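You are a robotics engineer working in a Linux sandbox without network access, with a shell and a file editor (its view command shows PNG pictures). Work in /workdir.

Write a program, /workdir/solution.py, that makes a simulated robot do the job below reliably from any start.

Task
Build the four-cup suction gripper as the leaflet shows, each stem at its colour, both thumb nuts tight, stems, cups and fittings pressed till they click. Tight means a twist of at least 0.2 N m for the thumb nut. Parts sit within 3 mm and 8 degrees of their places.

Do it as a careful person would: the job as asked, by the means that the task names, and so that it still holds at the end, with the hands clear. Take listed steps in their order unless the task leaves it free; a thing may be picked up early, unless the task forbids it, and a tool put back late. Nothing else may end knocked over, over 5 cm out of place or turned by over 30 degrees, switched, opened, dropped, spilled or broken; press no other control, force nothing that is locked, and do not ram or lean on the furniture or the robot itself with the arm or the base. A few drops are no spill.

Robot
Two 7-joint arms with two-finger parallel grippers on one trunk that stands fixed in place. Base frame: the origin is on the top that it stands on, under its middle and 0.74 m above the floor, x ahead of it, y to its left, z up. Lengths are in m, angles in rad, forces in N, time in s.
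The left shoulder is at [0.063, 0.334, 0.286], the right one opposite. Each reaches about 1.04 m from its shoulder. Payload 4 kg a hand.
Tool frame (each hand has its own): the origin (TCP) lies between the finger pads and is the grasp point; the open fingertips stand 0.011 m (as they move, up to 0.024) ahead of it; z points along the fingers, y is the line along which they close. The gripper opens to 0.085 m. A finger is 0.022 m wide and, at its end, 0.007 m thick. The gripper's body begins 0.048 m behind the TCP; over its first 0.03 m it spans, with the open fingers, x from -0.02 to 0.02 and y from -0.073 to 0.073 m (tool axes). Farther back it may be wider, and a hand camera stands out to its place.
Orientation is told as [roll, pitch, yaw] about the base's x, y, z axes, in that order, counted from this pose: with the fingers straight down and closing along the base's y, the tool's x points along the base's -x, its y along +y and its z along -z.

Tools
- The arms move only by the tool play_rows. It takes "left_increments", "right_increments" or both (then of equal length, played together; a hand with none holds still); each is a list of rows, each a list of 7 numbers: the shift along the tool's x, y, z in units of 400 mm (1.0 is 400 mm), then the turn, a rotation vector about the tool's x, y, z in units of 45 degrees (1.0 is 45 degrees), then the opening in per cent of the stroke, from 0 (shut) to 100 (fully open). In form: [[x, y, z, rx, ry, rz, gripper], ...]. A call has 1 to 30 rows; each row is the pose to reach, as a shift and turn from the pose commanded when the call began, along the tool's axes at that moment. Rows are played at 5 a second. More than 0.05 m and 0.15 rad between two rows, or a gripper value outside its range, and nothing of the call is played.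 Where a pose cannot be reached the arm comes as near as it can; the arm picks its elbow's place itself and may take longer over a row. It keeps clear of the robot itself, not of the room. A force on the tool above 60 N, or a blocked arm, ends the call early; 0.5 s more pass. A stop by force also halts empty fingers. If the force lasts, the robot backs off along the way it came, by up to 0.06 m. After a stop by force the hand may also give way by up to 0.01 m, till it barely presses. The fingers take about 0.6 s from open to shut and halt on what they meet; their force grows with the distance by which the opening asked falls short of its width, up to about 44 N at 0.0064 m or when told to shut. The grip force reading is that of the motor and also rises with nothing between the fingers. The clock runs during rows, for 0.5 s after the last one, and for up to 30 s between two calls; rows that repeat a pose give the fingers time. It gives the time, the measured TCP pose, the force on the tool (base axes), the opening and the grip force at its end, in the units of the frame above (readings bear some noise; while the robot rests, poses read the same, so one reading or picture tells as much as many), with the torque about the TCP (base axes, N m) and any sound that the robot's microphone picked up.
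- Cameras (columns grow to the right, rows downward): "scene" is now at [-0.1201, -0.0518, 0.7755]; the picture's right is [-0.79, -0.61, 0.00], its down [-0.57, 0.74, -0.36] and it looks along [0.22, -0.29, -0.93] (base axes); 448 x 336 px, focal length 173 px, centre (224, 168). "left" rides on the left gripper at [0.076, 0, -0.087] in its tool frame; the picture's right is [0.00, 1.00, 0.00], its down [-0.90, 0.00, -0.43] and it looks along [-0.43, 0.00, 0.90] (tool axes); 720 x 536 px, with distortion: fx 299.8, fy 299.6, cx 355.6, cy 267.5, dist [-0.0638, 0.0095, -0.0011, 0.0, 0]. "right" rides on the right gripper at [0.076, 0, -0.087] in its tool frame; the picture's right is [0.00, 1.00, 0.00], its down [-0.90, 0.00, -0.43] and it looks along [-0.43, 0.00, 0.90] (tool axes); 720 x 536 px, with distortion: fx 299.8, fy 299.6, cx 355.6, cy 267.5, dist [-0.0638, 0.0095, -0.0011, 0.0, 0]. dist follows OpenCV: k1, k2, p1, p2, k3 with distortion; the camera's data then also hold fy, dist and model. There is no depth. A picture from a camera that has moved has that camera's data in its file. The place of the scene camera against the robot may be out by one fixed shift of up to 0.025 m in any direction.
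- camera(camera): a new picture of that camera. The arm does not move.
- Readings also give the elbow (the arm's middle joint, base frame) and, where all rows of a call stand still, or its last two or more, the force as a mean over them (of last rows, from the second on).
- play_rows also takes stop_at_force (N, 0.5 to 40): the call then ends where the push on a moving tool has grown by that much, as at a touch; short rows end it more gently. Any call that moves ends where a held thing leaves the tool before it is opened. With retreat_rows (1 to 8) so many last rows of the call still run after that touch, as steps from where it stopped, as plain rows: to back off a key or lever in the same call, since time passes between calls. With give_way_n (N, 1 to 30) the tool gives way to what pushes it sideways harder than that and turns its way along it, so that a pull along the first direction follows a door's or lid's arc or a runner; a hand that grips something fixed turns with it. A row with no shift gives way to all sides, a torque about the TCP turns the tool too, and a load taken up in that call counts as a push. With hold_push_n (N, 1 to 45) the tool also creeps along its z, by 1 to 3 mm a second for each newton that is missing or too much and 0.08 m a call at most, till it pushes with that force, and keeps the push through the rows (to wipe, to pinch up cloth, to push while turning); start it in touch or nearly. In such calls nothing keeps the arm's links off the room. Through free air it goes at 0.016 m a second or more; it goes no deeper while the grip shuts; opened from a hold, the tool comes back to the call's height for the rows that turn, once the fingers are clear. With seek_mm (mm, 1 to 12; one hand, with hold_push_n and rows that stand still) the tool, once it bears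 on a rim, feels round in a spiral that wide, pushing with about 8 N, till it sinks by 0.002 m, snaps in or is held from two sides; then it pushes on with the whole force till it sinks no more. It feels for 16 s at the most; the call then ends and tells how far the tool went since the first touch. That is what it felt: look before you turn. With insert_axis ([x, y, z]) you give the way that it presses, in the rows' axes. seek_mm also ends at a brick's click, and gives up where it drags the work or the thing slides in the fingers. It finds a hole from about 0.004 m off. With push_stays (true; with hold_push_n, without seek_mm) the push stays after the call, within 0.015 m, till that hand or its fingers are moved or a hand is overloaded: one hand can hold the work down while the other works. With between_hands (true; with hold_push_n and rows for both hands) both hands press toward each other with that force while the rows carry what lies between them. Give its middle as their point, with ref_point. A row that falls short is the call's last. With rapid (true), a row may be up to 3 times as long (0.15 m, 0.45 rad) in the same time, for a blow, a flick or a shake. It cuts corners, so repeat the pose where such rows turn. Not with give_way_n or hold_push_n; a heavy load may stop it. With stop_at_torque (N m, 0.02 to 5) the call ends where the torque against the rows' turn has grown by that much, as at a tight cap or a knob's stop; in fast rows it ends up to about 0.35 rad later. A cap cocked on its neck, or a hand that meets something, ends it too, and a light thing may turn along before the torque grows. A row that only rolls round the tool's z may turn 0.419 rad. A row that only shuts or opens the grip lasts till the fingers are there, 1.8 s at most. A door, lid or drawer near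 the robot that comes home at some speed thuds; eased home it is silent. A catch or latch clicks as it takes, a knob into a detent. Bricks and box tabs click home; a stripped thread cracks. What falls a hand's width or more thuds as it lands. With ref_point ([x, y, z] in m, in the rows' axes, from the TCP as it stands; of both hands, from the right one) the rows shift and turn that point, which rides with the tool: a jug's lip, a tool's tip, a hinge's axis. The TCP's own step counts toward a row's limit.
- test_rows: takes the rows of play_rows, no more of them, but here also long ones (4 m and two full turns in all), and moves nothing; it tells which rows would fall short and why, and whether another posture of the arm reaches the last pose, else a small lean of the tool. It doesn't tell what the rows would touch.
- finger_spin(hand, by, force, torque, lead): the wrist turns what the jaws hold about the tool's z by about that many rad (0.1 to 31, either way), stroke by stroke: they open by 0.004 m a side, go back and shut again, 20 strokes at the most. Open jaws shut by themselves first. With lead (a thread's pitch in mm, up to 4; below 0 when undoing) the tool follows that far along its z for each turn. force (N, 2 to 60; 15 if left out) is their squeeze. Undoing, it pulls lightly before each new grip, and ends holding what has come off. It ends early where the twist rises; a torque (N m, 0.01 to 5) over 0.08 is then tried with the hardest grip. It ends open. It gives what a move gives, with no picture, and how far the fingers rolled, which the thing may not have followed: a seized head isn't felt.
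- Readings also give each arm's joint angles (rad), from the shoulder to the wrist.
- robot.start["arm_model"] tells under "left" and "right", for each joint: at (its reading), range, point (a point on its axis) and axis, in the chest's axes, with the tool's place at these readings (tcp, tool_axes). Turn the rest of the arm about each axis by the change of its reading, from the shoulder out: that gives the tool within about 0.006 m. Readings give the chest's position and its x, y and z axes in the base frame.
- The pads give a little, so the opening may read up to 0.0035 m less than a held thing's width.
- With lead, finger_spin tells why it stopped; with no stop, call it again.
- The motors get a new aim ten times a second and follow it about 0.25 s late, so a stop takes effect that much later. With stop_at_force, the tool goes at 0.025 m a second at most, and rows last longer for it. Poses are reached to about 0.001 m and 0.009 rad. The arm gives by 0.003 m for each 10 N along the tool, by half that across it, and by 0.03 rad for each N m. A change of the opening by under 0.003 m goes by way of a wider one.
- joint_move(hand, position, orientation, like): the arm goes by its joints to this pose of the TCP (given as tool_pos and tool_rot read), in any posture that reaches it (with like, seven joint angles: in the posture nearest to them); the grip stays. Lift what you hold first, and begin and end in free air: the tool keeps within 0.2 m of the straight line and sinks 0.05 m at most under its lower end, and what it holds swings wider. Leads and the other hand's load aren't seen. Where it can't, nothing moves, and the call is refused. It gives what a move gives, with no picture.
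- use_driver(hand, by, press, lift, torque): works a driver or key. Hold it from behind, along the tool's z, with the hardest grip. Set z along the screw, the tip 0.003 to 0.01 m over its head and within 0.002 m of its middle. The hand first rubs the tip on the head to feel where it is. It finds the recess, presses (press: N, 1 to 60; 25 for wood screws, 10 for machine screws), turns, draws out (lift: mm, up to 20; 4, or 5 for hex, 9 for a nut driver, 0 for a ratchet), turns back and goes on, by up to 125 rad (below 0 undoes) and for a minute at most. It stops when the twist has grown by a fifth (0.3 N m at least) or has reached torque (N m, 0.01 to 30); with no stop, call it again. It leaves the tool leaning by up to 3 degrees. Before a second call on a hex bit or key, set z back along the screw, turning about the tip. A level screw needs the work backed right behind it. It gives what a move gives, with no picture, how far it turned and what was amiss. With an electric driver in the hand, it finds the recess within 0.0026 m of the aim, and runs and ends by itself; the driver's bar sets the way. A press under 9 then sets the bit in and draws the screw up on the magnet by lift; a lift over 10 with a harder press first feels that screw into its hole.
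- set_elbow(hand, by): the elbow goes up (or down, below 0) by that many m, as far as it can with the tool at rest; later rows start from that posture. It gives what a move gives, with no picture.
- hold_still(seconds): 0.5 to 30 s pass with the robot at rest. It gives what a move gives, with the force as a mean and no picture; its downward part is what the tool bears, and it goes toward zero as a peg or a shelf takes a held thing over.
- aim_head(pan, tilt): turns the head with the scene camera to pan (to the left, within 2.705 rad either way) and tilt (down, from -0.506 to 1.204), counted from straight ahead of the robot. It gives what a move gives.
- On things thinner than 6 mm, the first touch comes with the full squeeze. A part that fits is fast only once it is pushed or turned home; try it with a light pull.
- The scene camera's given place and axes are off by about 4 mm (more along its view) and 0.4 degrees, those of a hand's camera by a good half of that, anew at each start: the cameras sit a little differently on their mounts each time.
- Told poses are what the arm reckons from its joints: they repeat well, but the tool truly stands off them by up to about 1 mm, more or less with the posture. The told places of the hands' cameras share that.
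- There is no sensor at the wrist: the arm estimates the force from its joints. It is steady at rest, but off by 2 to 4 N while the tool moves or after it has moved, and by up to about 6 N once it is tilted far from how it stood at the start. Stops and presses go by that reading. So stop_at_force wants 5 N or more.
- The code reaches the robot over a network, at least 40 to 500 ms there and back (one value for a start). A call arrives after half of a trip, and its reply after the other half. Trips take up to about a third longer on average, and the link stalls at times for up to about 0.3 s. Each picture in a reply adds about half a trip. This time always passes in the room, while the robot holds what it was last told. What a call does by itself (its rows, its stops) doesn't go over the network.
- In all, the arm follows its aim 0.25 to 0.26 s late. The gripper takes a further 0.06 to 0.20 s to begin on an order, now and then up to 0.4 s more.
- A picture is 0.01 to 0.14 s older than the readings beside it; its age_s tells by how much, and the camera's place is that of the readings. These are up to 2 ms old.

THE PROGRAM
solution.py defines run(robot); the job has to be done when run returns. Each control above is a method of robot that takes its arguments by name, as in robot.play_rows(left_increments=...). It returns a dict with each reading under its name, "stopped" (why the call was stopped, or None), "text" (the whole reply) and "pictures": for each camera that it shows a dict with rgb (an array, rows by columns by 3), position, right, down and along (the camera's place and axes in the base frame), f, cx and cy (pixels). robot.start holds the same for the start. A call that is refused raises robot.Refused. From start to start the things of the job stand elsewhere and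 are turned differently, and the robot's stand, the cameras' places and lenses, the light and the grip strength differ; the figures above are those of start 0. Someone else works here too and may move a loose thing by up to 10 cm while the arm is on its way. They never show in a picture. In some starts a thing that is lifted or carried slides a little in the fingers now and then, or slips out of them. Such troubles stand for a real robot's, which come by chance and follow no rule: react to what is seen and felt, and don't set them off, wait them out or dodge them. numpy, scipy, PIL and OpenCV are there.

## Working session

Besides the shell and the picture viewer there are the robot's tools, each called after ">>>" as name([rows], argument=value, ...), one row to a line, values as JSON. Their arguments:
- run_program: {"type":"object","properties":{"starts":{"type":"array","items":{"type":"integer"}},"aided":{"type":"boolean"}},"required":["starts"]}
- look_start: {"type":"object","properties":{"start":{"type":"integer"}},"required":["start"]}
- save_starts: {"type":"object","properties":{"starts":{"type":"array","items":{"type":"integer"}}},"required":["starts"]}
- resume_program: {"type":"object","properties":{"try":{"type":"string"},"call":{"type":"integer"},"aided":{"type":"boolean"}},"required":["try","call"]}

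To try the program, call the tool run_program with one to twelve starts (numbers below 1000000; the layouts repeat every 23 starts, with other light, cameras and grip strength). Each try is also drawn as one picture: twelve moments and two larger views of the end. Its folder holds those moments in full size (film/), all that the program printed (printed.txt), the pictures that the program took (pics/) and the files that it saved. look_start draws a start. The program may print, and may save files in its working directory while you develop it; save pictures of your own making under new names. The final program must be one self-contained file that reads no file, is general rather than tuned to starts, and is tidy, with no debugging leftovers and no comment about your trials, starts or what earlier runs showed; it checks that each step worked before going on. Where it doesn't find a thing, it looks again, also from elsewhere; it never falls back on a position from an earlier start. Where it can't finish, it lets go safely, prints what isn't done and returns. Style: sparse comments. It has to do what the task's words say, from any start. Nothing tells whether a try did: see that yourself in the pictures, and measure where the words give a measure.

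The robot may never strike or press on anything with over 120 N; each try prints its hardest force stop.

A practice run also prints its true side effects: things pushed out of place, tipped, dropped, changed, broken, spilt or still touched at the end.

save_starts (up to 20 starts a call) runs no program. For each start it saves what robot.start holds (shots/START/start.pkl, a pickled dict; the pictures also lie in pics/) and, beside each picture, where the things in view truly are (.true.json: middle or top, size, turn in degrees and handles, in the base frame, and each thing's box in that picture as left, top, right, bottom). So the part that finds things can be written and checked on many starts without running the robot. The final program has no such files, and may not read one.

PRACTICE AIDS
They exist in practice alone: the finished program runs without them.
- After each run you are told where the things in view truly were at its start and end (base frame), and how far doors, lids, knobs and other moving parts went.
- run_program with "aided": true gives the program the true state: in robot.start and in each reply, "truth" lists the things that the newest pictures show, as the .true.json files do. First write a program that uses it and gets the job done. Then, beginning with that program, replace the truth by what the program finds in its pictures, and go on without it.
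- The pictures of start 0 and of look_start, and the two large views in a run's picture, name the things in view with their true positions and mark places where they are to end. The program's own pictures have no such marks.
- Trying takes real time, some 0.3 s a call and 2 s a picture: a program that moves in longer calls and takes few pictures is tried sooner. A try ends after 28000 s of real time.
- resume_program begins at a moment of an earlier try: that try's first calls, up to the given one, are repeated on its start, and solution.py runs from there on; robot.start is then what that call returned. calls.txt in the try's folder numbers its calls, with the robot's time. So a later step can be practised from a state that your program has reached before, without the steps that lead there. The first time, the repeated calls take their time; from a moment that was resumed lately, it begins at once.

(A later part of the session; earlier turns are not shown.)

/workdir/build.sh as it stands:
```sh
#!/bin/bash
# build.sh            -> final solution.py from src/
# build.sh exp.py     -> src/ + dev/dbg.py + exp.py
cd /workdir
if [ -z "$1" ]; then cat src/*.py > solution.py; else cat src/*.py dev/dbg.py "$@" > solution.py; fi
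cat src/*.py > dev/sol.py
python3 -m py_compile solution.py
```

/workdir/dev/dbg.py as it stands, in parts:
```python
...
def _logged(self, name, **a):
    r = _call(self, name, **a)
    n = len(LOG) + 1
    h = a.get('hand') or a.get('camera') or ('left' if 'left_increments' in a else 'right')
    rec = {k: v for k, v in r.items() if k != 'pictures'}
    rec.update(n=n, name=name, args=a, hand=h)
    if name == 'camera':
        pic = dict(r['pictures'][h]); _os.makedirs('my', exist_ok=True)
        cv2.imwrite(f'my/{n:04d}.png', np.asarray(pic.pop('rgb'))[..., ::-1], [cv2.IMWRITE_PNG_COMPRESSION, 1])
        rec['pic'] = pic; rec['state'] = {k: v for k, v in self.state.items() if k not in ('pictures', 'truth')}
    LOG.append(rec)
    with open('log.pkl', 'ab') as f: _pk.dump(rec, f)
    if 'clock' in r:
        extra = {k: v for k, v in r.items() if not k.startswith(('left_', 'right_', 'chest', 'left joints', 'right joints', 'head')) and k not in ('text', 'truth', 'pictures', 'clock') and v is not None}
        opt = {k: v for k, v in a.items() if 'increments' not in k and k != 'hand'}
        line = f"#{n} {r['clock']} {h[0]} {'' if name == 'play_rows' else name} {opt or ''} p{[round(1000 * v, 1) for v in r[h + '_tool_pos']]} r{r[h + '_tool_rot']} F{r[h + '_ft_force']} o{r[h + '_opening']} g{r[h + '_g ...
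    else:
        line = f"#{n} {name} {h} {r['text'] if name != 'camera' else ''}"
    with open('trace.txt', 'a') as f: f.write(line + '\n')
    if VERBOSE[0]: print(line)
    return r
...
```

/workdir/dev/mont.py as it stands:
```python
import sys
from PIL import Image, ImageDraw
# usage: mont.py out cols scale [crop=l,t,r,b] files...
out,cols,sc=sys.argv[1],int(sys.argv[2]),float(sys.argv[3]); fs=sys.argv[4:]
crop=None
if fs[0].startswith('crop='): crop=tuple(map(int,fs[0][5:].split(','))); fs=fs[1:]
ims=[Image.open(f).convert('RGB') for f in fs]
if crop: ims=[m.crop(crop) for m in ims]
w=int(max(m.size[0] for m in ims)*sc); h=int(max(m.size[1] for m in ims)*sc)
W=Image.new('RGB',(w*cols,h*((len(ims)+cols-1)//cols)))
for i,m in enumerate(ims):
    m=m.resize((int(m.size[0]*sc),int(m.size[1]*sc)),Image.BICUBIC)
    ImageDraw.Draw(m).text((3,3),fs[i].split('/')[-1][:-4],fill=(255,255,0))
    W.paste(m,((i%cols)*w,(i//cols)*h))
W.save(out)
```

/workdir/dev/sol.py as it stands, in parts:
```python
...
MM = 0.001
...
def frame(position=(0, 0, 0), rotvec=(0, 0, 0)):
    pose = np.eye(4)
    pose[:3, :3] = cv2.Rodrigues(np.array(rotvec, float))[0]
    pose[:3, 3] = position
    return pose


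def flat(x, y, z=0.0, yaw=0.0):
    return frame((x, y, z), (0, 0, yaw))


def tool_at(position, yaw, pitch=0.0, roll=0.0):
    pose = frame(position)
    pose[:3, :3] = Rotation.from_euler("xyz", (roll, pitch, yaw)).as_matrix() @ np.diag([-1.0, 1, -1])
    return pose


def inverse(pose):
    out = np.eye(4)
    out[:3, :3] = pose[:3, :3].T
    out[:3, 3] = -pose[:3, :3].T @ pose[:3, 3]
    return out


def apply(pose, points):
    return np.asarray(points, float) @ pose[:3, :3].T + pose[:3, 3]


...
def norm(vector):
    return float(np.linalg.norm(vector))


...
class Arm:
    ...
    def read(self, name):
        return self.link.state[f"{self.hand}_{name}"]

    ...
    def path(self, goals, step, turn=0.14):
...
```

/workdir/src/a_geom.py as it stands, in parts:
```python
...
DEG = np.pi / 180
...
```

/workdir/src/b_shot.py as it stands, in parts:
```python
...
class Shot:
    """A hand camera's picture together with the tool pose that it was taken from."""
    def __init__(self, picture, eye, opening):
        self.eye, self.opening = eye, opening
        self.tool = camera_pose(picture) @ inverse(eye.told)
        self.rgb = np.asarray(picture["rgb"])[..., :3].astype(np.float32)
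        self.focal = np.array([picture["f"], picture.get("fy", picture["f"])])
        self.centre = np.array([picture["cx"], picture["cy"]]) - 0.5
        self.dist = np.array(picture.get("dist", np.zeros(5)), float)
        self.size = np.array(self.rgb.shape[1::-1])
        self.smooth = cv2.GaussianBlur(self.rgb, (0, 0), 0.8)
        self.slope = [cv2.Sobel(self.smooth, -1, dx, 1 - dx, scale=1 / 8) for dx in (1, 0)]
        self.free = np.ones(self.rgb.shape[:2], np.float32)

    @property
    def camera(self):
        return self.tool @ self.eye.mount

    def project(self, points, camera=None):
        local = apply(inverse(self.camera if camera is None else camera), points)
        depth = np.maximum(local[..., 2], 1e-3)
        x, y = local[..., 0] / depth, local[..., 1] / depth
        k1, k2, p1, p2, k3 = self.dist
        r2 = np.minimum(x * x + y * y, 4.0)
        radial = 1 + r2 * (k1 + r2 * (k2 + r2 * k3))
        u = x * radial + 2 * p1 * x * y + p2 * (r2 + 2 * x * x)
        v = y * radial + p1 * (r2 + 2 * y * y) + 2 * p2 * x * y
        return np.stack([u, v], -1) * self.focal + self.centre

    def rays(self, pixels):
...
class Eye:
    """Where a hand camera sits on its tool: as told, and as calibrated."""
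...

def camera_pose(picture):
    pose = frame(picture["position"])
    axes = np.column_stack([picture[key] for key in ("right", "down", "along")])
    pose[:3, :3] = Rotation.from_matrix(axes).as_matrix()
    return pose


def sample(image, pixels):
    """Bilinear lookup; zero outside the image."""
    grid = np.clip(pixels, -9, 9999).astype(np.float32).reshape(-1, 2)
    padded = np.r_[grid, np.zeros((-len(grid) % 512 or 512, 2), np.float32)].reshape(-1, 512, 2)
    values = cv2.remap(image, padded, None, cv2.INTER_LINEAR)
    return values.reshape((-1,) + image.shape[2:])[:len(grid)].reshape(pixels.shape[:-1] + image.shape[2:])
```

```bash
cd /workdir; head -11 runs/008_start8/printed.txt; sed -n '25,34p;73,79p' runs/008_start8/trace.txt | cut -c1-330; M=runs/008_start8/my; python3 dev/mont.py /tmp/m.png 3 0.9 $M/0004.png $M/0022.png $M/0028.png $M/0040.png $M/0056.png $M/0074.png
```

```text
2 [0.22, -0.62, 0.14] 0 0 None 0.9 [-0.717, 0.312, 0.44, 2.142, -0.201, 0.724, -1.852]
4 [0.18, -0.58, 0.14] 90 0 None 1.1 [-1.045, 0.201, 0.094, 2.279, -0.028, 0.663, -0.414]
6 [0.16, -0.62, 0.14] 180 0 None 0.7 [-1.379, 0.267, -0.171, 2.19, 0.075, 0.691, 1.161]
8 [0.18, -0.66, 0.14] 270 0 None 1.5 [-1.67, 0.408, -0.574, 2.051, 0.311, 0.766, 2.48]
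10 [0.18, -0.62, 0.07] 180 0 None 0.9 [-1.232, 0.45, -0.066, 2.255, 0.066, 0.442, 1.112]
12 [0.13, -0.62, 0.07] 180 0.4 None 0.5 [-2.218, 0.604, -0.632, 2.327, -0.173, 0.351, 1.831]
14 [0.18, -0.62, 0.07] 90 0.4 None 32.2 [-2.199, 0.579, -0.747, 2.527, -0.663, -0.059, 1.7]
16 [0.22, -0.62, 0.06] 0 0.4 None 73.2 [-2.201, 0.579, -0.75, 2.529, -0.665, -0.066, 1.691]
18 [0.14, -0.62, 0.06] 0 0.4 None 12.9 [-2.199, 0.581, -0.752, 2.531, -0.67, -0.072, 1.686]
20 [0.29, -0.62, 0.06] 0 0.4 None 141.8 [-2.196, 0.581, -0.756, 2.531, -0.675, -0.079, 1.677]
22 [0.31, -0.66, 0.045] 0 1.1 None 167.9 [-2.196, 0.581, -0.756, 2.531, -0.675, -0.079, 1.677]
#25 36.9 l   p[238.3, -250.3, 130.0] r[-0.002, 0.442, 1.726] F[2.2, 1.4, -0.9] o0.0851 g0.0 
#26 camera left 
#27 38.6 l   p[207.3, -291.6, 85.0] r[-0.001, 0.44, 1.724] F[1.5, 0.2, -0.2] o0.0851 g0.2 
#28 camera left 
#29 40.5 l   p[208.2, -306.1, 40.4] r[0.005, 0.438, 1.735] F[2.1, 1.1, 0.3] o0.0851 g0.1 
#30 42.5 l   p[207.1, -306.2, 40.1] r[0.004, 0.436, 1.726] F[-1.1, -0.3, 0.3] o0.054 g32.1 
#31 46.9 l   p[318.4, -302.4, 38.1] r[0.008, 0.44, 1.585] F[-4.6, 0.7, -2.2] o0.054 g31.8 
#32 49.1 l   p[318.8, -302.5, 37.9] r[0.009, 0.441, 1.586] F[2.8, 0.6, -0.8] o0.0847 g0.1 
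#33 50.2 l   p[320.3, -303.6, 101.2] r[-0.005, 0.44, 1.581] F[0.3, 2.7, -1.8] o0.0847 g0.1 
#34 54.4 l   p[354.5, 249.6, 249.1] r[0.001, 0.002, 1.567] F[0.8, 0.0, -1.3] o0.0847 g0.0 
#73 110.2 r   p[307.8, -88.4, 61.1] r[0.11, 1.114, 1.158] F[-5.0, 1.0, 29.8] o0.0857 g0.2 
#74 camera right 
#75 112.8 r   p[319.7, -22.9, 42.4] r[-0.068, 1.085, 0.979] F[1.5, 0.9, 1.2] o0.0851 g0.1 {'right hand out of reach, approached as far as the arm can': 'row 3 (row 3: joint 5, 6 at its end (1 is at the shoulder); short by 0.032 m and 0.017 rad)'}
#76 camera right 
#77 114.2 r   p[318.9, -17.2, 56.8] r[-0.067, 1.064, 0.979] F[2.5, 2.3, 2.2] o0.0851 g0.4 {'right hand out of reach, approached as far as the arm can': 'row 1 (row 1: the arm would meet the other arm; short by 0.027 m and 0.017 rad)'}
#78 camera right 
#79 115.5 r   p[314.3, -21.9, 57.2] r[-0.059, 1.065, 0.991] F[0.9, -0.3, 1.3] o0.0851 g0.1 {'right hand out of reach, approached as far as the arm can': 'row 1 (row 1: the arm would meet the other arm; short by 0.038 m and 0.035 rad)'}
```

View /tmp/m.png

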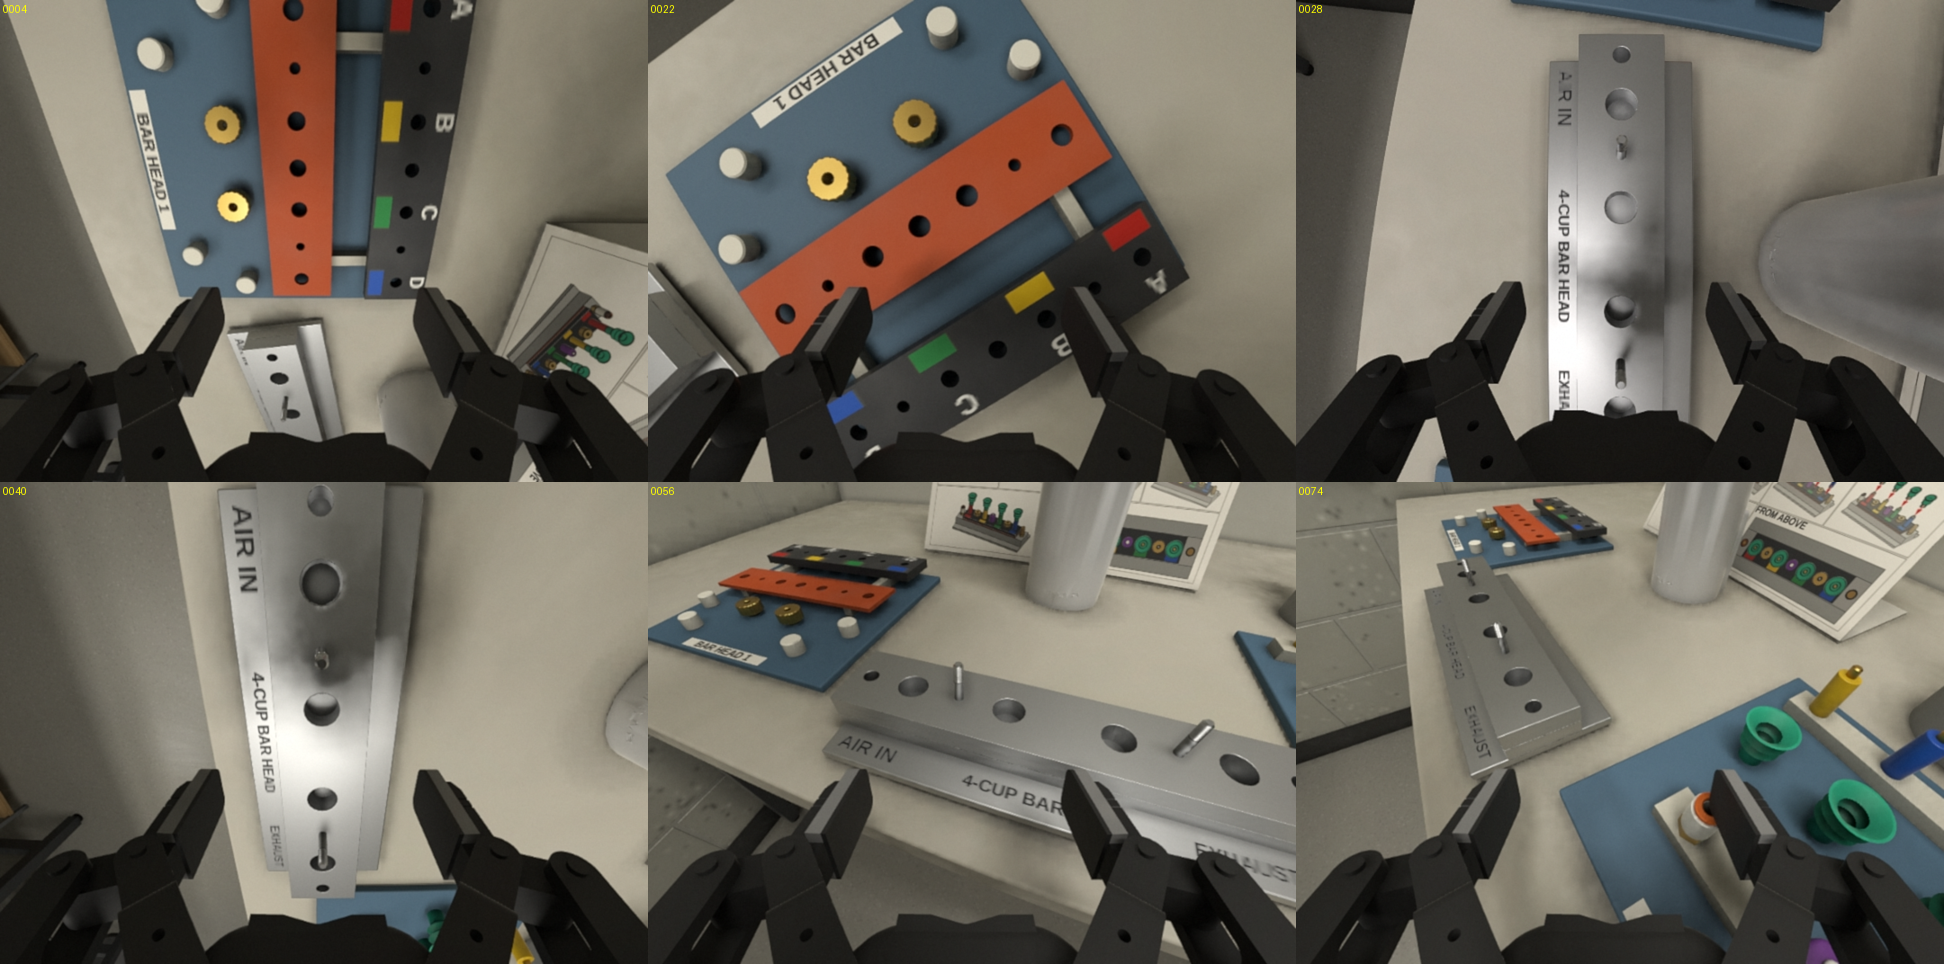

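```bash
cd /workdir
python3 - <<'E'
s=open('src/b_shot.py').read()
s=s.replace("""        self.smooth = cv2.GaussianBlur(self.rgb, (0, 0), 0.8)
        self.slope = [cv2.Sobel(self.smooth, -1, dx, 1 - dx, scale=1 / 8) for dx in (1, 0)]
        self.free = np.ones(self.rgb.shape[:2], np.float32)
""","""        self.smooth = cv2.GaussianBlur(self.rgb, (0, 0), 0.8)
        level = 25 + cv2.GaussianBlur(self.rgb.mean(2), (0, 0), 12)[..., None]
        self.slope = [cv2.Sobel(self.smooth, -1, dx, 1 - dx, scale=1 / 8) / level for dx in (1, 0)]
        self.free = self.beside_fingers()

    def beside_fingers(self):
        free = np.ones(self.rgb.shape[:2], np.float32)
        half, tip = self.opening / 2, finger_reach(self.opening)
        pad = [(x, half + y, tip + z) for x in (-0.012, 0.012)
               for y, z in ((-0.0005, 0.001), (0.009, 0.001), (0.015, -0.015), (0.016, -0.04), (0, -0.04))]
        link = [(x, half + y, tip + z) for x in (-0.016, 0.018)
                for y, z in ((0.002, -0.039), (0.033, -0.041), (0.045, -0.07), (-0.012, -0.07))]
        palm = [(x, y, -0.047) for x in (-0.01, 0.022) for y in (0, 0.07)]
        for corners, side in itertools.product((pad, link, palm), (1, -1)):
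            pixels = self.project(np.array(corners) * (1, side, 1), self.eye.mount)
            cv2.fillConvexPoly(free, cv2.convexHull(pixels.round().astype(np.int32)), 0)
        free[:4] = free[-4:] = free[:, :4] = free[:, -4:] = 0
        return free
""")
s=s.replace("def camera_pose(picture):","""def finger_reach(opening):
    \"\"\"How far the fingertips stand ahead of the TCP.\"\"\"
    return np.sqrt(0.0572 ** 2 - (opening / 2 - 0.0053) ** 2) - 0.033


def camera_pose(picture):""")
open('src/b_shot.py','w').write(s)
E
cat > src/c_fit.py <<'E'

# ---------------------------------------------------------------- edge models

class Shape:
    """The edges and solids of a thing in its own frame, given in mm."""

    def __init__(self):
        self.points, self.tangents = np.zeros((0, 3)), np.zeros((0, 3))
        self.cones, self.boxes, self.profiles = [], [], []

    def edge(self, points, tangents):
        self.points = np.r_[self.points, points * MM]
        self.tangents = np.r_[self.tangents, np.broadcast_to(tangents, points.shape)]
        return self

    def ring(self, radius, z, x=0.0):
        angle = np.linspace(0, 2 * np.pi, int(10 + 2.7 * radius), endpoint=False)
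        cos, sin = np.cos(angle), np.sin(angle)
        return self.edge(np.c_[x + radius * cos, radius * sin, z + 0 * cos], np.c_[-sin, cos, 0 * cos])

    def rectangle(self, length, width, z, x=0.0, y=0.0, spacing=4.1):
        corners = np.array([(x + i * length / 2, y + j * width / 2, z) for i, j in ((1, 1), (-1, 1), (-1, -1), (1, -1))])
        for a, b in zip(corners, np.roll(corners, 1, 0)):
            count = int(norm(b - a) / spacing) + 1
            self.edge(a + np.outer((np.arange(count) + 1) / (count + 1), b - a), (b - a) / norm(b - a))
        return self

    def box(self, length, width, foot, top, spacing=4.1):
        self.boxes.append(np.array([(0, 0, (foot + top) / 2), (length / 2, width / 2, (top - foot) / 2)]) * MM)
        return self.rectangle(length, width, top, spacing=spacing)

    def turned(self, profile, x=0.0):
        """A solid of revolution from (radius, z) pairs, foot first; only its outline counts as an edge."""
        profile = np.array(profile, float)
        self.profiles.append((x * MM, profile * MM))
        for a, b in zip(profile, profile[1:]):
            count = int((b[1] - a[1]) / 1.3)
            self.cones += [(x * MM, *((a + (b - a) * (k + 0.5) / count) * MM), (b[0] - a[0]) / (b[1] - a[1]))
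                           for k in range(count)]
        return self

    def contour(self, eye):
        if not self.cones:
            return self.points, self.tangents
        x, radius, z, slope = np.array(self.cones * 2).T
        side = np.repeat((1, -1), len(self.cones))
        grazing = (radius + slope * (eye[2] - z)) / np.hypot(eye[0] - x, eye[1] + 1e-9)
        angle = np.arctan2(eye[1], eye[0] - x) + side * np.arccos(np.clip(grazing, -1, 1))
        radius = np.where(abs(grazing) < 1, radius, 0)
        cos, sin = np.cos(angle), np.sin(angle)
        return (np.r_[self.points, np.c_[x + radius * cos, radius * sin, z]],
                np.r_[self.tangents, np.c_[slope * cos, slope * sin, 1 + 0 * z]])

    def contains(self, points, margin):
        inside = np.zeros(points.shape[:-1], bool)
        for middle, half in self.boxes:
            inside |= (abs(points - middle) < half + margin).all(-1)
        for x, profile in self.profiles:
            z = points[..., 2]
            radius = np.interp(z, profile[:, 1], profile[:, 0])
            inside |= ((np.hypot(points[..., 0] - x, points[..., 1]) < radius + margin)
                       & (z > profile[0, 1] - margin) & (z < profile[-1, 1] + margin))
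        return inside

    def hides(self, points, eye, margin=-0.15 * MM):
        towards = (eye - points) / np.linalg.norm(eye - points, axis=1, keepdims=True)
        steps = np.r_[0.6:6:0.9, 6:100:2.0] * MM
        return self.contains(points[:, None] + towards[:, None] * steps[:, None], margin).any(1)


@dataclass
class Sight:
    """One shape at a supposed pose in one picture; others are the (shape, pose) that may hide it."""
    shot: Shot
    shape: Shape
    pose: np.ndarray
    others: tuple = ()
    camera: np.ndarray = None

    def __post_init__(self):
        if self.camera is None:
            self.camera = self.shot.camera
        self.eye = apply(inverse(self.pose), self.camera[:3, 3])
        self.points, self.tangents = self.shape.contour(self.eye)
        self.pixels = self.shot.project(apply(self.pose, self.points), self.camera)

    def normals(self):
        along = self.shot.project(apply(self.pose, self.points + 1e-4 * self.tangents), self.camera) - self.pixels
        return along[:, ::-1] * (1, -1) / (np.linalg.norm(along, axis=1, keepdims=True) + 1e-12)

    def visible(self):
        index = np.flatnonzero(sample(self.shot.free, self.pixels) > 0.99)
        index = index[~self.shape.hides(self.points[index], self.eye)]
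        for shape, pose in self.others:
            into = inverse(pose) @ self.pose
            index = index[~shape.hides(apply(into, self.points[index]), apply(into, self.eye), 0)]
        return index

    def edges(self, index, reach):
        """For each model point: its normal, the distance to the likeliest edge along it, and that edge's weight."""
        normals = self.normals()[index]
        offsets = np.arange(-reach - 0.5, reach + 0.6, 0.5)
        pixels = self.pixels[index, None] + normals[:, None] * offsets[:, None]
        strength = edge_strength(self.shot, pixels, normals[:, None])
        before, middle, after = strength[:, :-2], strength[:, 1:-1], strength[:, 2:]
        peak = (middle >= before) & (middle > after) & (sample(self.shot.free, pixels[:, 1:-1]) > 0.99)
        merit = peak * np.sqrt(middle) * np.exp(-0.7 * (offsets[1:-1] / reach) ** 2)
        best = (np.arange(len(index)), merit.argmax(1))
        a, b, c = before[best], middle[best], after[best]
        distance = offsets[1:-1][best[1]] + 0.25 * np.clip((a - c) / np.minimum(a - 2 * b + c, -1e-9), -1, 1)
        return normals, distance, peak[best] * np.clip((b - FAINT_EDGE) / (CLEAR_EDGE - FAINT_EDGE), 0, 1)


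FAINT_EDGE, CLEAR_EDGE = 0.02, 0.07


def edge_strength(shot, pixels, normals):
    across = sample(shot.slope[0], pixels) * normals[..., :1] + sample(shot.slope[1], pixels) * normals[..., 1:]
    return np.linalg.norm(across, axis=-1)


def fit(scene, spread, reaches=(5, 3, 2, 1.5, 1.5), start=None):
    """Finds the parameters that lay the sights of scene(parameters) on the pictures' edges.

    spread is how far each parameter is expected from zero. Returns them with the share of edge points that agree.
    """
    spread = np.array(spread, float)
    values = np.zeros(len(spread)) if start is None else np.array(start, float)
    for reach in reaches:
        sights = scene(values)
        indices = [sight.visible() for sight in sights]
        if sum(map(len, indices)) < 10:
            return values, 0.0
        normals, distance, weight = map(np.concatenate, zip(*(s.edges(i, reach) for s, i in zip(sights, indices))))

        def across(others):
            return (np.concatenate([s.pixels[i] for s, i in zip(others, indices)]) * normals).sum(1)

        jacobian = np.column_stack([across(scene(values + 1e-5 * unit)) - across(sights)
                                    for unit in np.eye(len(values))]) / 1e-5
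        step, prior = np.zeros(len(values)), 1 / spread ** 2
        for scale in np.geomspace(reach, max(reach / 5, 0.5), 5):
            trust = weight / (1 + ((distance - jacobian @ step) / scale) ** 2) ** 2
            step = np.linalg.solve(jacobian.T * trust @ jacobian + np.diag(prior),
                                   jacobian.T @ (trust * distance) - prior * values)
        values = values + step
    return values, float(np.mean(weight * (abs(distance - jacobian @ step) < 1.0)))

E
cat > dev/off.py <<'E'
import sys, pickle, glob, os
sys.path.insert(0,'/workdir/dev')
from sol import *
np.set_printoptions(precision=4, suppress=True, linewidth=170)
def rundir(n): return glob.glob(f'/workdir/runs/{int(n):03d}_*')[0]
def load(n):
    d=rundir(n); out=[]
    with open(d+'/log.pkl','rb') as f:
        while True:
            try: out.append(pickle.load(f))
            except EOFError: break
    return out
class Run:
    def __init__(s,n): s.d=rundir(n); s.log=load(n); s.eyes={}; s.c={}
    def tool(s,n):
        r=s.log[n-1]; h=r['hand']; st=r.get('state',r); a=st[h+'_tool_rot']
        return tool_at(st[h+'_tool_pos'],a[2],a[1],a[0])
    def shot(s,n):
        if n in s.c: return s.c[n]
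        r=s.log[n-1]; h=r['hand']; pic=dict(r['pic']); pic['rgb']=cv2.imread(f'{s.d}/my/{n:04d}.png')[...,::-1]
        if h not in s.eyes:
            s.eyes[h]=Eye(pic,s.tool(n))
            if os.path.exists(f'{s.d}/eye_{h}.pkl'): s.eyes[h].told,s.eyes[h].mount=pickle.load(open(f'{s.d}/eye_{h}.pkl','rb'))
        if len(s.c)>40: s.c.clear()
        s.c[n]=Shot(pic,s.eyes[h],r['state'][h+'_opening']); s.c[n].n=n; return s.c[n]
    def cams(s,h='right'): return [r['n'] for r in s.log if r['name']=='camera' and r['hand']==h]
def draw(sights,zoom=3,box=None,pad=12,mask=False,size=None,label=None):
    sh=sights[0].shot if not isinstance(sights,Shot) else sights
    if isinstance(sights,Shot): sights=[]
    px=[s.pixels[s.visible()] for s in sights]
    if box is None:
        a=np.concatenate(px) if px else np.zeros((0,2))
        box=(0,0,720,536) if len(a)==0 else (max(0,int(a[:,0].min())-pad),max(0,int(a[:,1].min())-pad),min(720,int(a[:,0].max())+pad),min(536,int(a[:,1].max())+pad))
    if size: zoom=min(size[0]/(box[2]-box[0]),size[1]/(box[3]-box[1]))
    im=sh.rgb.copy()
    if mask: im[...,2]+=60*(1-sh.free)
    im=cv2.resize(np.clip(im[box[1]:box[3],box[0]:box[2]],0,255).astype(np.uint8),None,fx=zoom,fy=zoom,interpolation=cv2.INTER_CUBIC)
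    for p in px:
        for u,v in p: cv2.circle(im,(int(((u-box[0]+.5)*zoom-.5)*8),int(((v-box[1]+.5)*zoom-.5)*8)),8,(255,0,255),-1,cv2.LINE_AA,3)
    cv2.putText(im,label or str(getattr(sh,'n','')),(2,12),0,0.45,(255,255,0),1)
    return im
def mont(ims,cols,out='/tmp/m.png'):
    h=max(i.shape[0] for i in ims); w=max(i.shape[1] for i in ims)
    W=np.zeros((h*((len(ims)+cols-1)//cols),w*cols,3),np.uint8)
    for k,i in enumerate(ims): W[k//cols*h:k//cols*h+i.shape[0],k%cols*w:k%cols*w+i.shape[1]]=i
    cv2.imwrite(out,W[...,::-1])
E
./build.sh dev/e1.py
cat > /tmp/a.py <<'E'
import sys; sys.path.insert(0,'/workdir/dev')
from off import *
import time
R=Run(8); sh=[R.shot(n) for n in (2,4,6,8,10,12,14)]; eye=sh[0].eye
names='gl gw gr gs pr ps pm cl cw cy'.split(); d0=np.array([228,52,6,3.5,5,3.5,5,24,12,-16.])
def shapes(d):
    g=Shape().box(d[0],d[1],0,4); p=Shape().box(228,52,0,10)
    for x in (-96,-32,0,32,96): g.ring(d[2],4,x); p.ring(d[4] if x else d[6],10,x)
    for x in (-64,64): g.ring(d[3],4,x); p.ring(d[5],10,x)
    for x in (-96,-32,32,96): p.rectangle(d[7],d[8],10.2,x,d[9],2.3)
    return g,p
def scene(v):
    g,p=shapes(d0+v[14:]*1000); m=eye.told@frame(v[:3],v[3:6])
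    return [Sight(s,o,P,camera=s.tool@m) for s in sh for o,P in ((g,flat(.196+v[6],-.62+v[7],.02+v[8],np.pi/2+v[9])),(p,flat(.114+v[10],-.62+v[11],.02+v[12],np.pi/2+v[13])))]
t=time.time()
v,sc=fit(scene,[.002]*3+[.005]*3+[.003,.003,.001,.02]*2+[.002]*10,(8,6,4,3,2,1.5,1.5))
print(time.time()-t,sc,v[:14]*1000,dict(zip(names,(d0+v[14:]*1000).round(2).tolist())))
eye.mount=eye.told@frame(v[:3],v[3:6]); print(eye.told,eye.mount)
pickle.dump((eye.told,eye.mount),open(R.d+'/eye_right.pkl','wb'))
g,p=shapes(d0+v[14:]*1000)
for s in sh+[R.shot(24)]:
    w,sc=fit(lambda w:[Sight(s,g,flat(.196+w[0],-.62+w[1],.02+w[2],np.pi/2+w[3]))],[.003,.003,.003,.02]); print(s.n,w*1000,sc)
S=scene(v)
mont([draw(S[2:4],1.3,(0,0,720,536),mask=True),draw(S[8:10],1.3,(0,0,720,536)),draw(R.shot(90),1.3,(0,250,720,536),mask=True),draw(R.shot(94),1.3,(0,250,720,536),mask=True)],2)
E
python3 /tmp/a.py
```

```text
0.5581991672515869 0.9443960366856412 [ 0.3939 -1.1096  3.8487  4.6367  0.5157 -3.4104 -0.6477 -1.2099 -0.1099 -0.287  -0.6487 -1.1781 -0.2825 -0.7324] {'gl': 228.29, 'gw': 52.3, 'gr': 5.93, 'gs': 3.4, 'pr': 5.08, 'ps': 3.38, 'pm': 5.08, 'cl': 25.29, 'cw': 12.31, 'cy': -17.96}
[[-0.0005 -0.903  -0.4296  0.0763]
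 [ 1.     -0.0002 -0.0007 -0.0013]
 [ 0.0005 -0.4296  0.903  -0.0876]
 [ 0.      0.      0.      1.    ]] [[ 0.0028 -0.905  -0.4254  0.0757]
 [ 1.      0.0032 -0.0002 -0.0009]
 [ 0.0015 -0.4254  0.905  -0.0836]
 [ 0.      0.      0.      1.    ]]
2 [-0.6959 -1.5661  0.0034 -0.0071] 0.9966777408637874
4 [-0.7729 -1.0933 -0.6119 -1.2009] 1.0
6 [-0.6639 -1.131  -0.1867 -0.6736] 1.0
8 [-0.5331 -1.3571 -0.4162 -0.6755] 1.0
10 [-0.4757 -1.2041  0.1488  0.4795] 0.9522184300341296
12 [-0.5781 -1.0744 -0.1093  0.2274] 1.0
14 [-0.7297 -1.1013  0.0528  0.5708] 1.0
24 [-0.5684 -1.4791 -0.0446 -0.4238] 1.0
```

View /tmp/m.png

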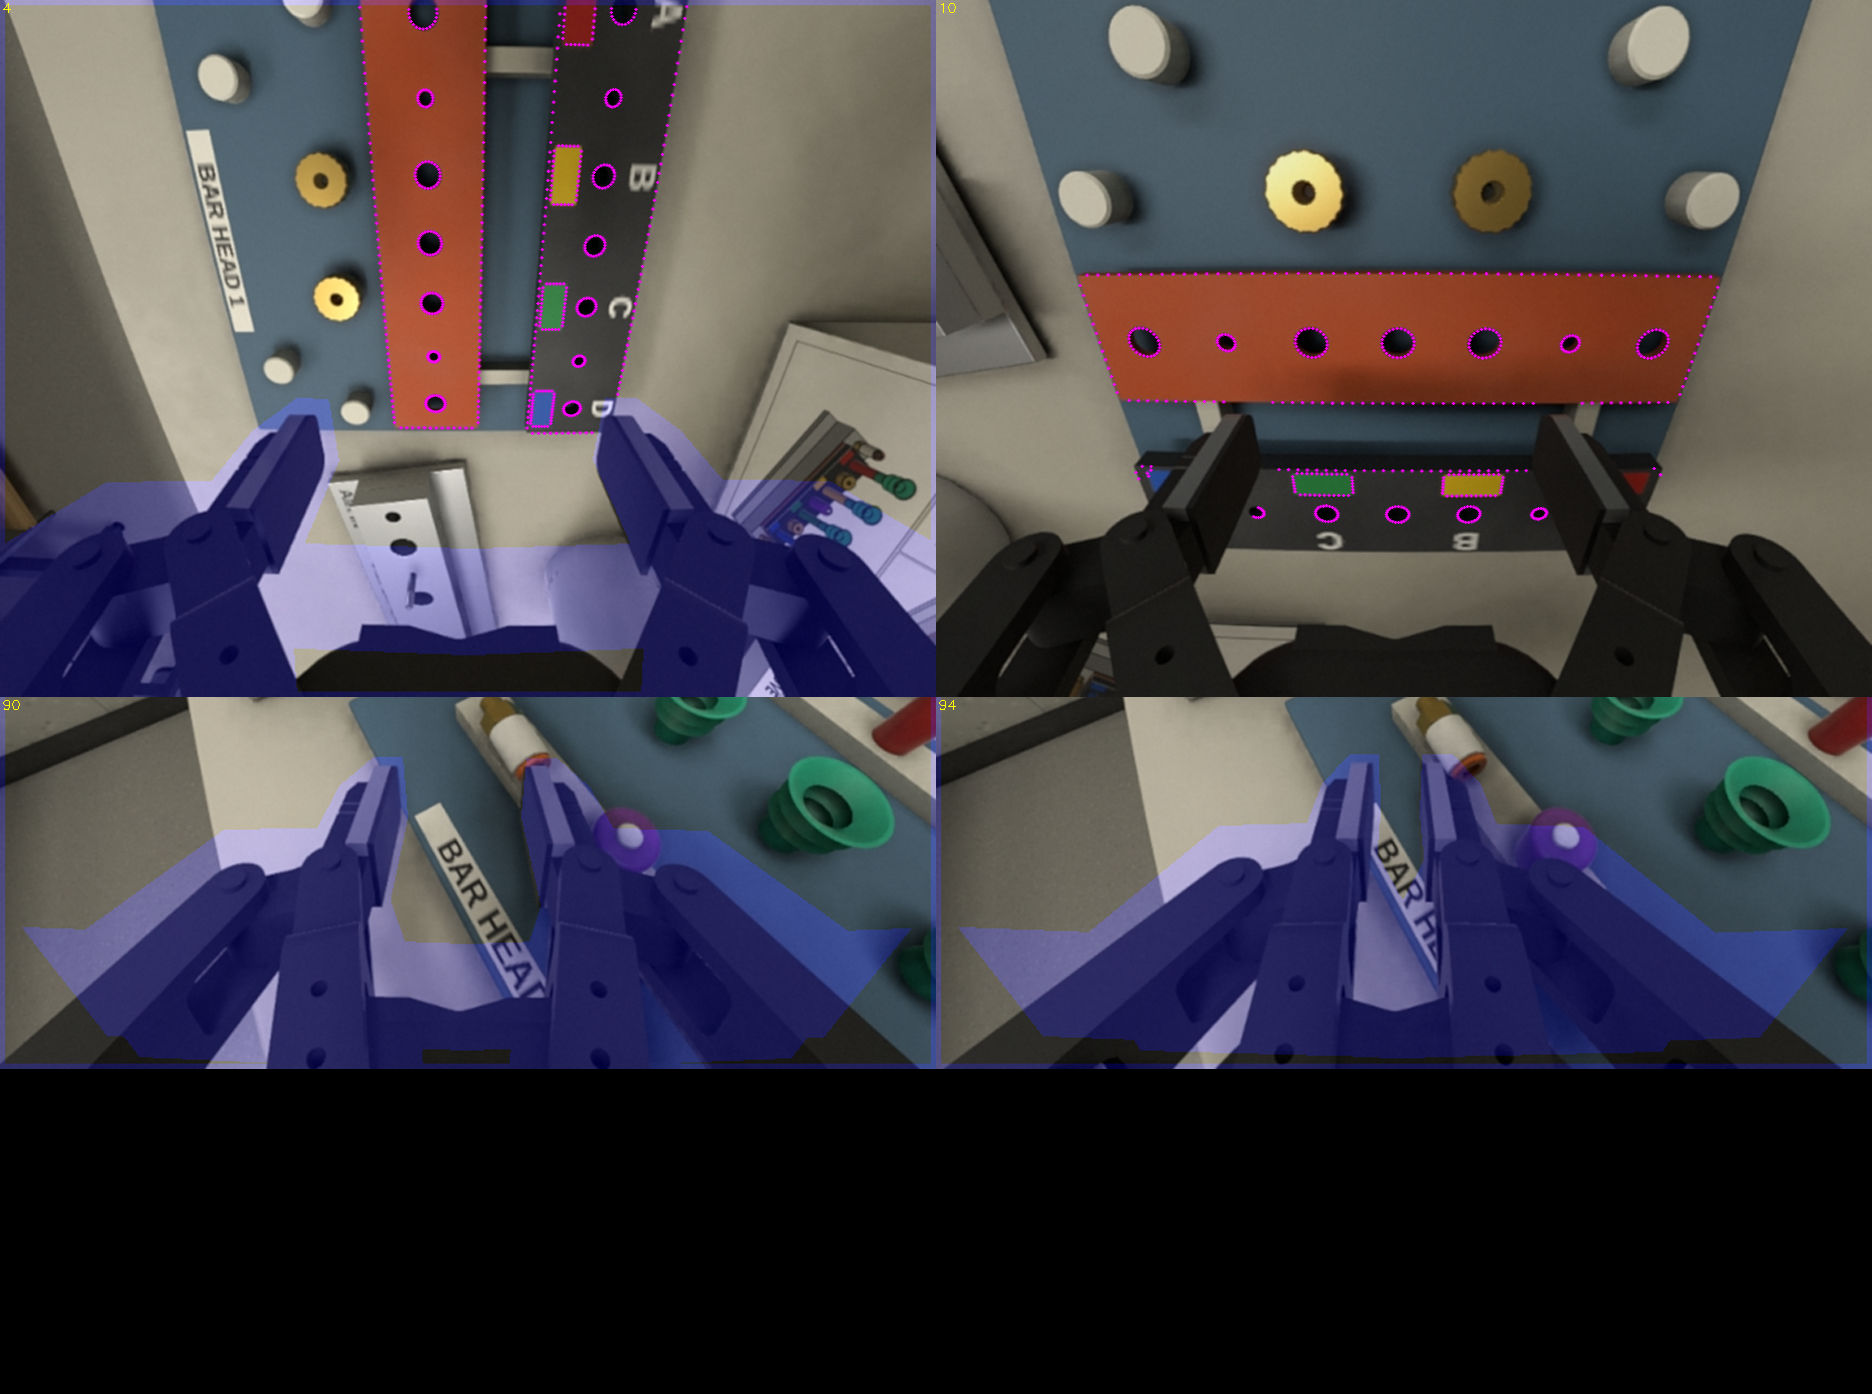

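```bash
cd /workdir; python3 - <<'E'
s=open('src/b_shot.py').read()
a=s.index("        link = [(x, half"); b=s.index("        return free")
s=s[:a]+"""        link = [(x, half + y, tip + z) for x in (-0.014, 0.016)
                for y, z in ((0.003, -0.040), (0.031, -0.044), (0.08, -0.065), (0.0, -0.07))]
        for corners, side in itertools.product((pad, link), (1, -1)):
            pixels = self.project(np.array(corners) * (1, side, 1), self.eye.mount)
            cv2.fillConvexPoly(free, cv2.convexHull(pixels.round().astype(np.int32)), 0)
        palm = int(self.project((0.0, 0.0, -0.045), self.eye.mount)[1])
        free[:4] = free[palm:] = free[:, :4] = free[:, -4:] = 0
"""+s[b:]
open('src/b_shot.py','w').write(s)
E
./build.sh dev/e1.py
cat > /tmp/a.py <<'E'
import sys; sys.path.insert(0,'/workdir/dev')
from off import *
R=Run(8); sh=[R.shot(n) for n in range(36,60,2)]
names='tl tw tz fl fw fz pr er ex sr sz1 sr2 sz2'.split(); d0=np.array([274,54,34,284,104,8,9.5,5.1,124,3,52,2,60.])
def shapes(d):
    g=Shape().box(d[0],d[1],0,d[2]).box(d[3],d[4],0,d[5])
    for x in (-96,-32,32,96): g.ring(d[6],d[2],x)
    for x in (-1,1): g.ring(d[7],d[2],x*d[8]).turned([(d[9],d[2]),(d[9],d[10]),(d[11],d[12])],64*x)
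    return g
def scene(v):
    g=shapes(d0+v[4:]*1000)
    return [Sight(s,g,flat(.318+v[0],-.306+v[1],v[2],91*DEG+v[3])) for s in sh]
v,sc=fit(scene,[.003,.003,.00001,.02]+[.003]*13,(8,6,6,4,4,3,2,1.5,1.5))
print(sc,v[:4]*1000,dict(zip(names,(d0+v[4:]*1000).round(2).tolist())))
g=shapes(d0+v[4:]*1000)
for s in sh:
    w,sc=fit(lambda w:[Sight(s,g,flat(.318+w[0],-.306+w[1],w[2],91*DEG+w[3]))],[.003,.003,.003,.02]); print(s.n,w*1000,round(sc,2))
S=scene(v)
def crop(n,p,r=45,z=5):
    s=R.shot(n); u,w=s.project(np.array(p)).astype(int); return draw(s,z,(max(u-r,0),max(w-r,0),u+r,w+r))
mont([draw([S[10]],5,(560,230,650,320)),crop(56,(.318,-.37,.045)),crop(74,(.318,-.24,.045)),crop(74,(.122,-.09,.04)),crop(74,(.194,-.03,.025),56,4),crop(56,(.248,-.59,.016),22,10),crop(22,(.29,-.695,.016)),crop(76,(.27,-.06,.03),56,4)],4)
E
python3 /tmp/a.py
```

```text
0.7168070307708784 [ 0.1668 -1.0178  0.     -2.8437] {'tl': 283.69, 'tw': 53.55, 'tz': 34.09, 'fl': 282.27, 'fw': 102.26, 'fz': 8.03, 'pr': 9.92, 'er': 5.28, 'ex': 127.83, 'sr': 2.92, 'sz1': 51.97, 'sr2': 3.14, 'sz2': 59.95}
36 [ 0.4609 -0.4703 -1.3907 -2.9445] 0.79
38 [ 0.3239 -0.8315 -0.7844 -3.7869] 0.75
40 [ 0.1885 -0.5963 -0.4498 -2.5396] 0.7
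42 [ 0.2078 -1.3611  0.2636 -4.1909] 0.79
44 [ 0.1666 -0.9067 -0.0748 -2.7609] 0.69
46 [ 0.1479 -0.9636  0.0198 -1.7542] 0.69
48 [ 0.1344 -1.0061  0.1589 -3.5459] 0.64
50 [ 0.1965 -1.407  -0.1335 -3.2053] 0.64
52 [-0.0729 -0.9601 -0.0925 -2.0624] 0.65
54 [ 0.1562 -0.8163 -0.4126 -1.4466] 0.81
56 [ 0.259  -0.8125  0.1145 -2.2259] 0.89
58 [ 0.268  -1.273  -0.471  -3.4608] 0.75
```

View /tmp/m.png

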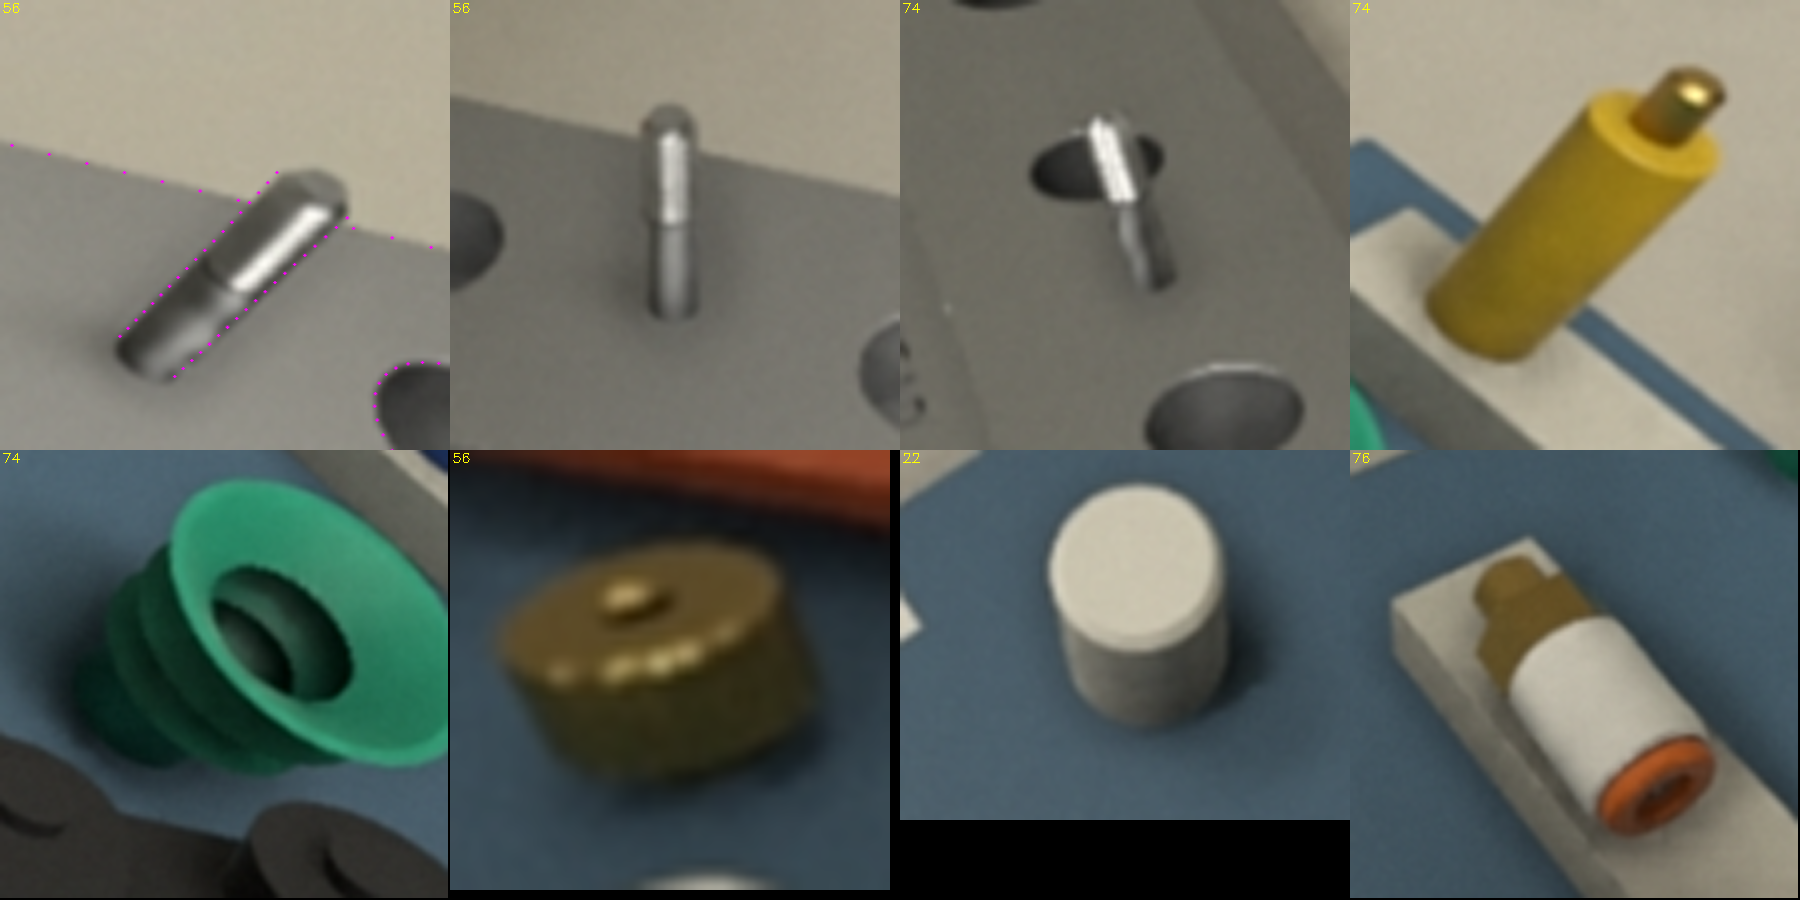

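```bash
cd /workdir; cat > /tmp/a.py <<'E'
import sys; sys.path.insert(0,'/workdir/dev')
from off import *
R=Run(8); ims=[]
def meas(name,ns,places,z,d0,build,show):
    sh=[R.shot(n) for n in ns]; k=list(d0); d=np.array(list(d0.values()),float); m=2*len(places)
    def scene(v):
        g=build(**dict(zip(k,d+v[m:]*1000)))
        return [Sight(s,g,flat(p[0]+v[2*i],p[1]+v[2*i+1],z)) for s in sh for i,p in enumerate(places)]
    v,sc=fit(scene,[.002]*m+[.0015]*len(d),(4,3,3,2,2,1.5,1.5))
    print(name,round(sc,2),v[:m]*1000,dict(zip(k,(d+v[m:]*1000).round(2).tolist())))
    S=scene(v)
    for j in show: ims.append(draw([S[j]],size=(300,300),pad=8))
meas('plug',(2,4,6,8,10,12,14),[(.247,-.725),(.29,-.695),(.29,-.545),(.247,-.515)],.008,dict(r=9,rt=8.3,zt=13.1),lambda r,rt,zt:Shape().turned([(8,0),(r,1),(r,zt),(rt,14)]).ring(rt,14),[16,24])
meas('nut',(2,4,6,8,10,12,14,54,56),[(.248,-.65),(.248,-.59)],.008,dict(r=12.1,rh=3.1,z=14.5,zb=5),lambda r,rh,z,zb:Shape().turned([(7,0),(7,zb),(r,zb),(r,z)]).ring(r,z).ring(r,zb).ring(rh,15),[8,17])
V=(60,62,64,66,68,70,72)
meas('stem',V+(74,76),[(.122,y) for y in (-.09,-.03,.03,.09)],.011,dict(r=8,z=44,rb=3.5,zt=52.5),lambda r,z,rb,zt:Shape().turned([(r,9),(r,z),(rb,z),(rb,zt)]).ring(r,z).ring(rb,zt),[4,28])
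meas('stemfoot',V+(74,76),[(.122,y) for y in (-.09,-.03,.03,.09)],.011,dict(z0=8.5),lambda z0:Shape().turned([(8,z0),(8,44)]).ring(8,44).ring(8,z0),[])
meas('cup',V+(74,76),[(.194,y) for y in (-.09,-.03,.03,.09)],.008,dict(r=17,ri=9,zi=26,r0=7.5,r1=12,z1=14,r2=13,z2=22,zt=34),lambda r,ri,zi,r0,r1,z1,r2,z2,zt:Shape().turned([(r0,0),(r0,10),(r1,z1),(9,18),(r2,z2),(10,26),(r,zt)]).ring(r,zt).ring(r0,0).ring(r1,z1).ring(r2,z2),[17,29,35])
meas('coupler',V,[(.267,-.07)],.011,dict(r=7.5,z0=15,z1=36,ro=6.5,ri=3.3,zt=40),lambda r,z0,z1,ro,ri,zt:Shape().turned([(r,z0),(r,z1),(5,z1),(5,38),(ro,38),(ro,zt)]).ring(r,z0).ring(r,z1).ring(ro,zt).ring(ri,zt),[0,5,6])
meas('sensor',V,[(.267,0)],.011,dict(r=10.5,z0=9,z1=33,rw=4,zt=35),lambda r,z0,z1,rw,zt:Shape().turned([(r,z0),(r,z1)]).ring(r,z0).ring(r,z1).ring(rw,zt),[0,5,6])
meas('silencer',V,[(.267,.07)],.011,dict(r=7.5,z0=15,rt=6,zt=43),lambda r,z0,rt,zt:Shape().turned([(r,z0),(rt,zt)]).ring(rt,zt),[0,1,5])
mont(ims,6)
E
python3 /tmp/a.py
```

```text
plug 0.87 [-0.836  -0.4764 -1.0891 -0.6219 -1.092  -1.5648 -0.9966 -1.7986] {'r': 8.74, 'rt': 8.91, 'zt': 13.1}Traceback (most recent call last):
  File "/tmp/a.py", line 14, in <module>
    meas('nut',(2,4,6,8,10,12,14,54,56),[(.248,-.65),(.248,-.59)],.008,dict(r=12.1,rh=3.1,z=14.5,zb=5),lambda r,rh,z,zb:Shape().turned([(7,0),(7,zb),(r,zb),(r,z)]).ring(r,z).ring(r,zb).ring(rh,15),[8,17])
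    ~~~~^^^^^^^^^^^^^^^^^^^^^^^^^^^^^^^^^^^^^^^^^^^^^^^^^^^^^^^^^^^^^^^^^^^^^^^^^^^^^^^^^^^^^^^^^^^^^^^^^^^^^^^^^^^^^^^^^^^^^^^^^^^^^^^^^^^^^^^^^^^^^^^^^^^^^^^^^^^^^^^^^^^^^^^^^^^^^^^^^^^^^^^^^^^^^^^^^^^^
  File "/tmp/a.py", line 9, in meas
    v,sc=fit(scene,[.002]*m+[.0015]*len(d),(4,3,3,2,2,1.5,1.5))
         ~~~^^^^^^^^^^^^^^^^^^^^^^^^^^^^^^^^^^^^^^^^^^^^^^^^^^^
  File "/workdir/dev/sol.py", line 307, in fit
    jacobian = np.column_stack([across(scene(values + 1e-5 * unit)) - across(sights)
                                ~~~~~~^^^^^^^^^^^^^^^^^^^^^^^^^^^^^
  File "/workdir/dev/sol.py", line 305, in across
    return (np.concatenate([s.pixels[i] for s, i in zip(others, indices)]) * normals).sum(1)
                            ~~~~~~~~^^^
IndexError: index 123 is out of bounds for axis 0 with size 123
```

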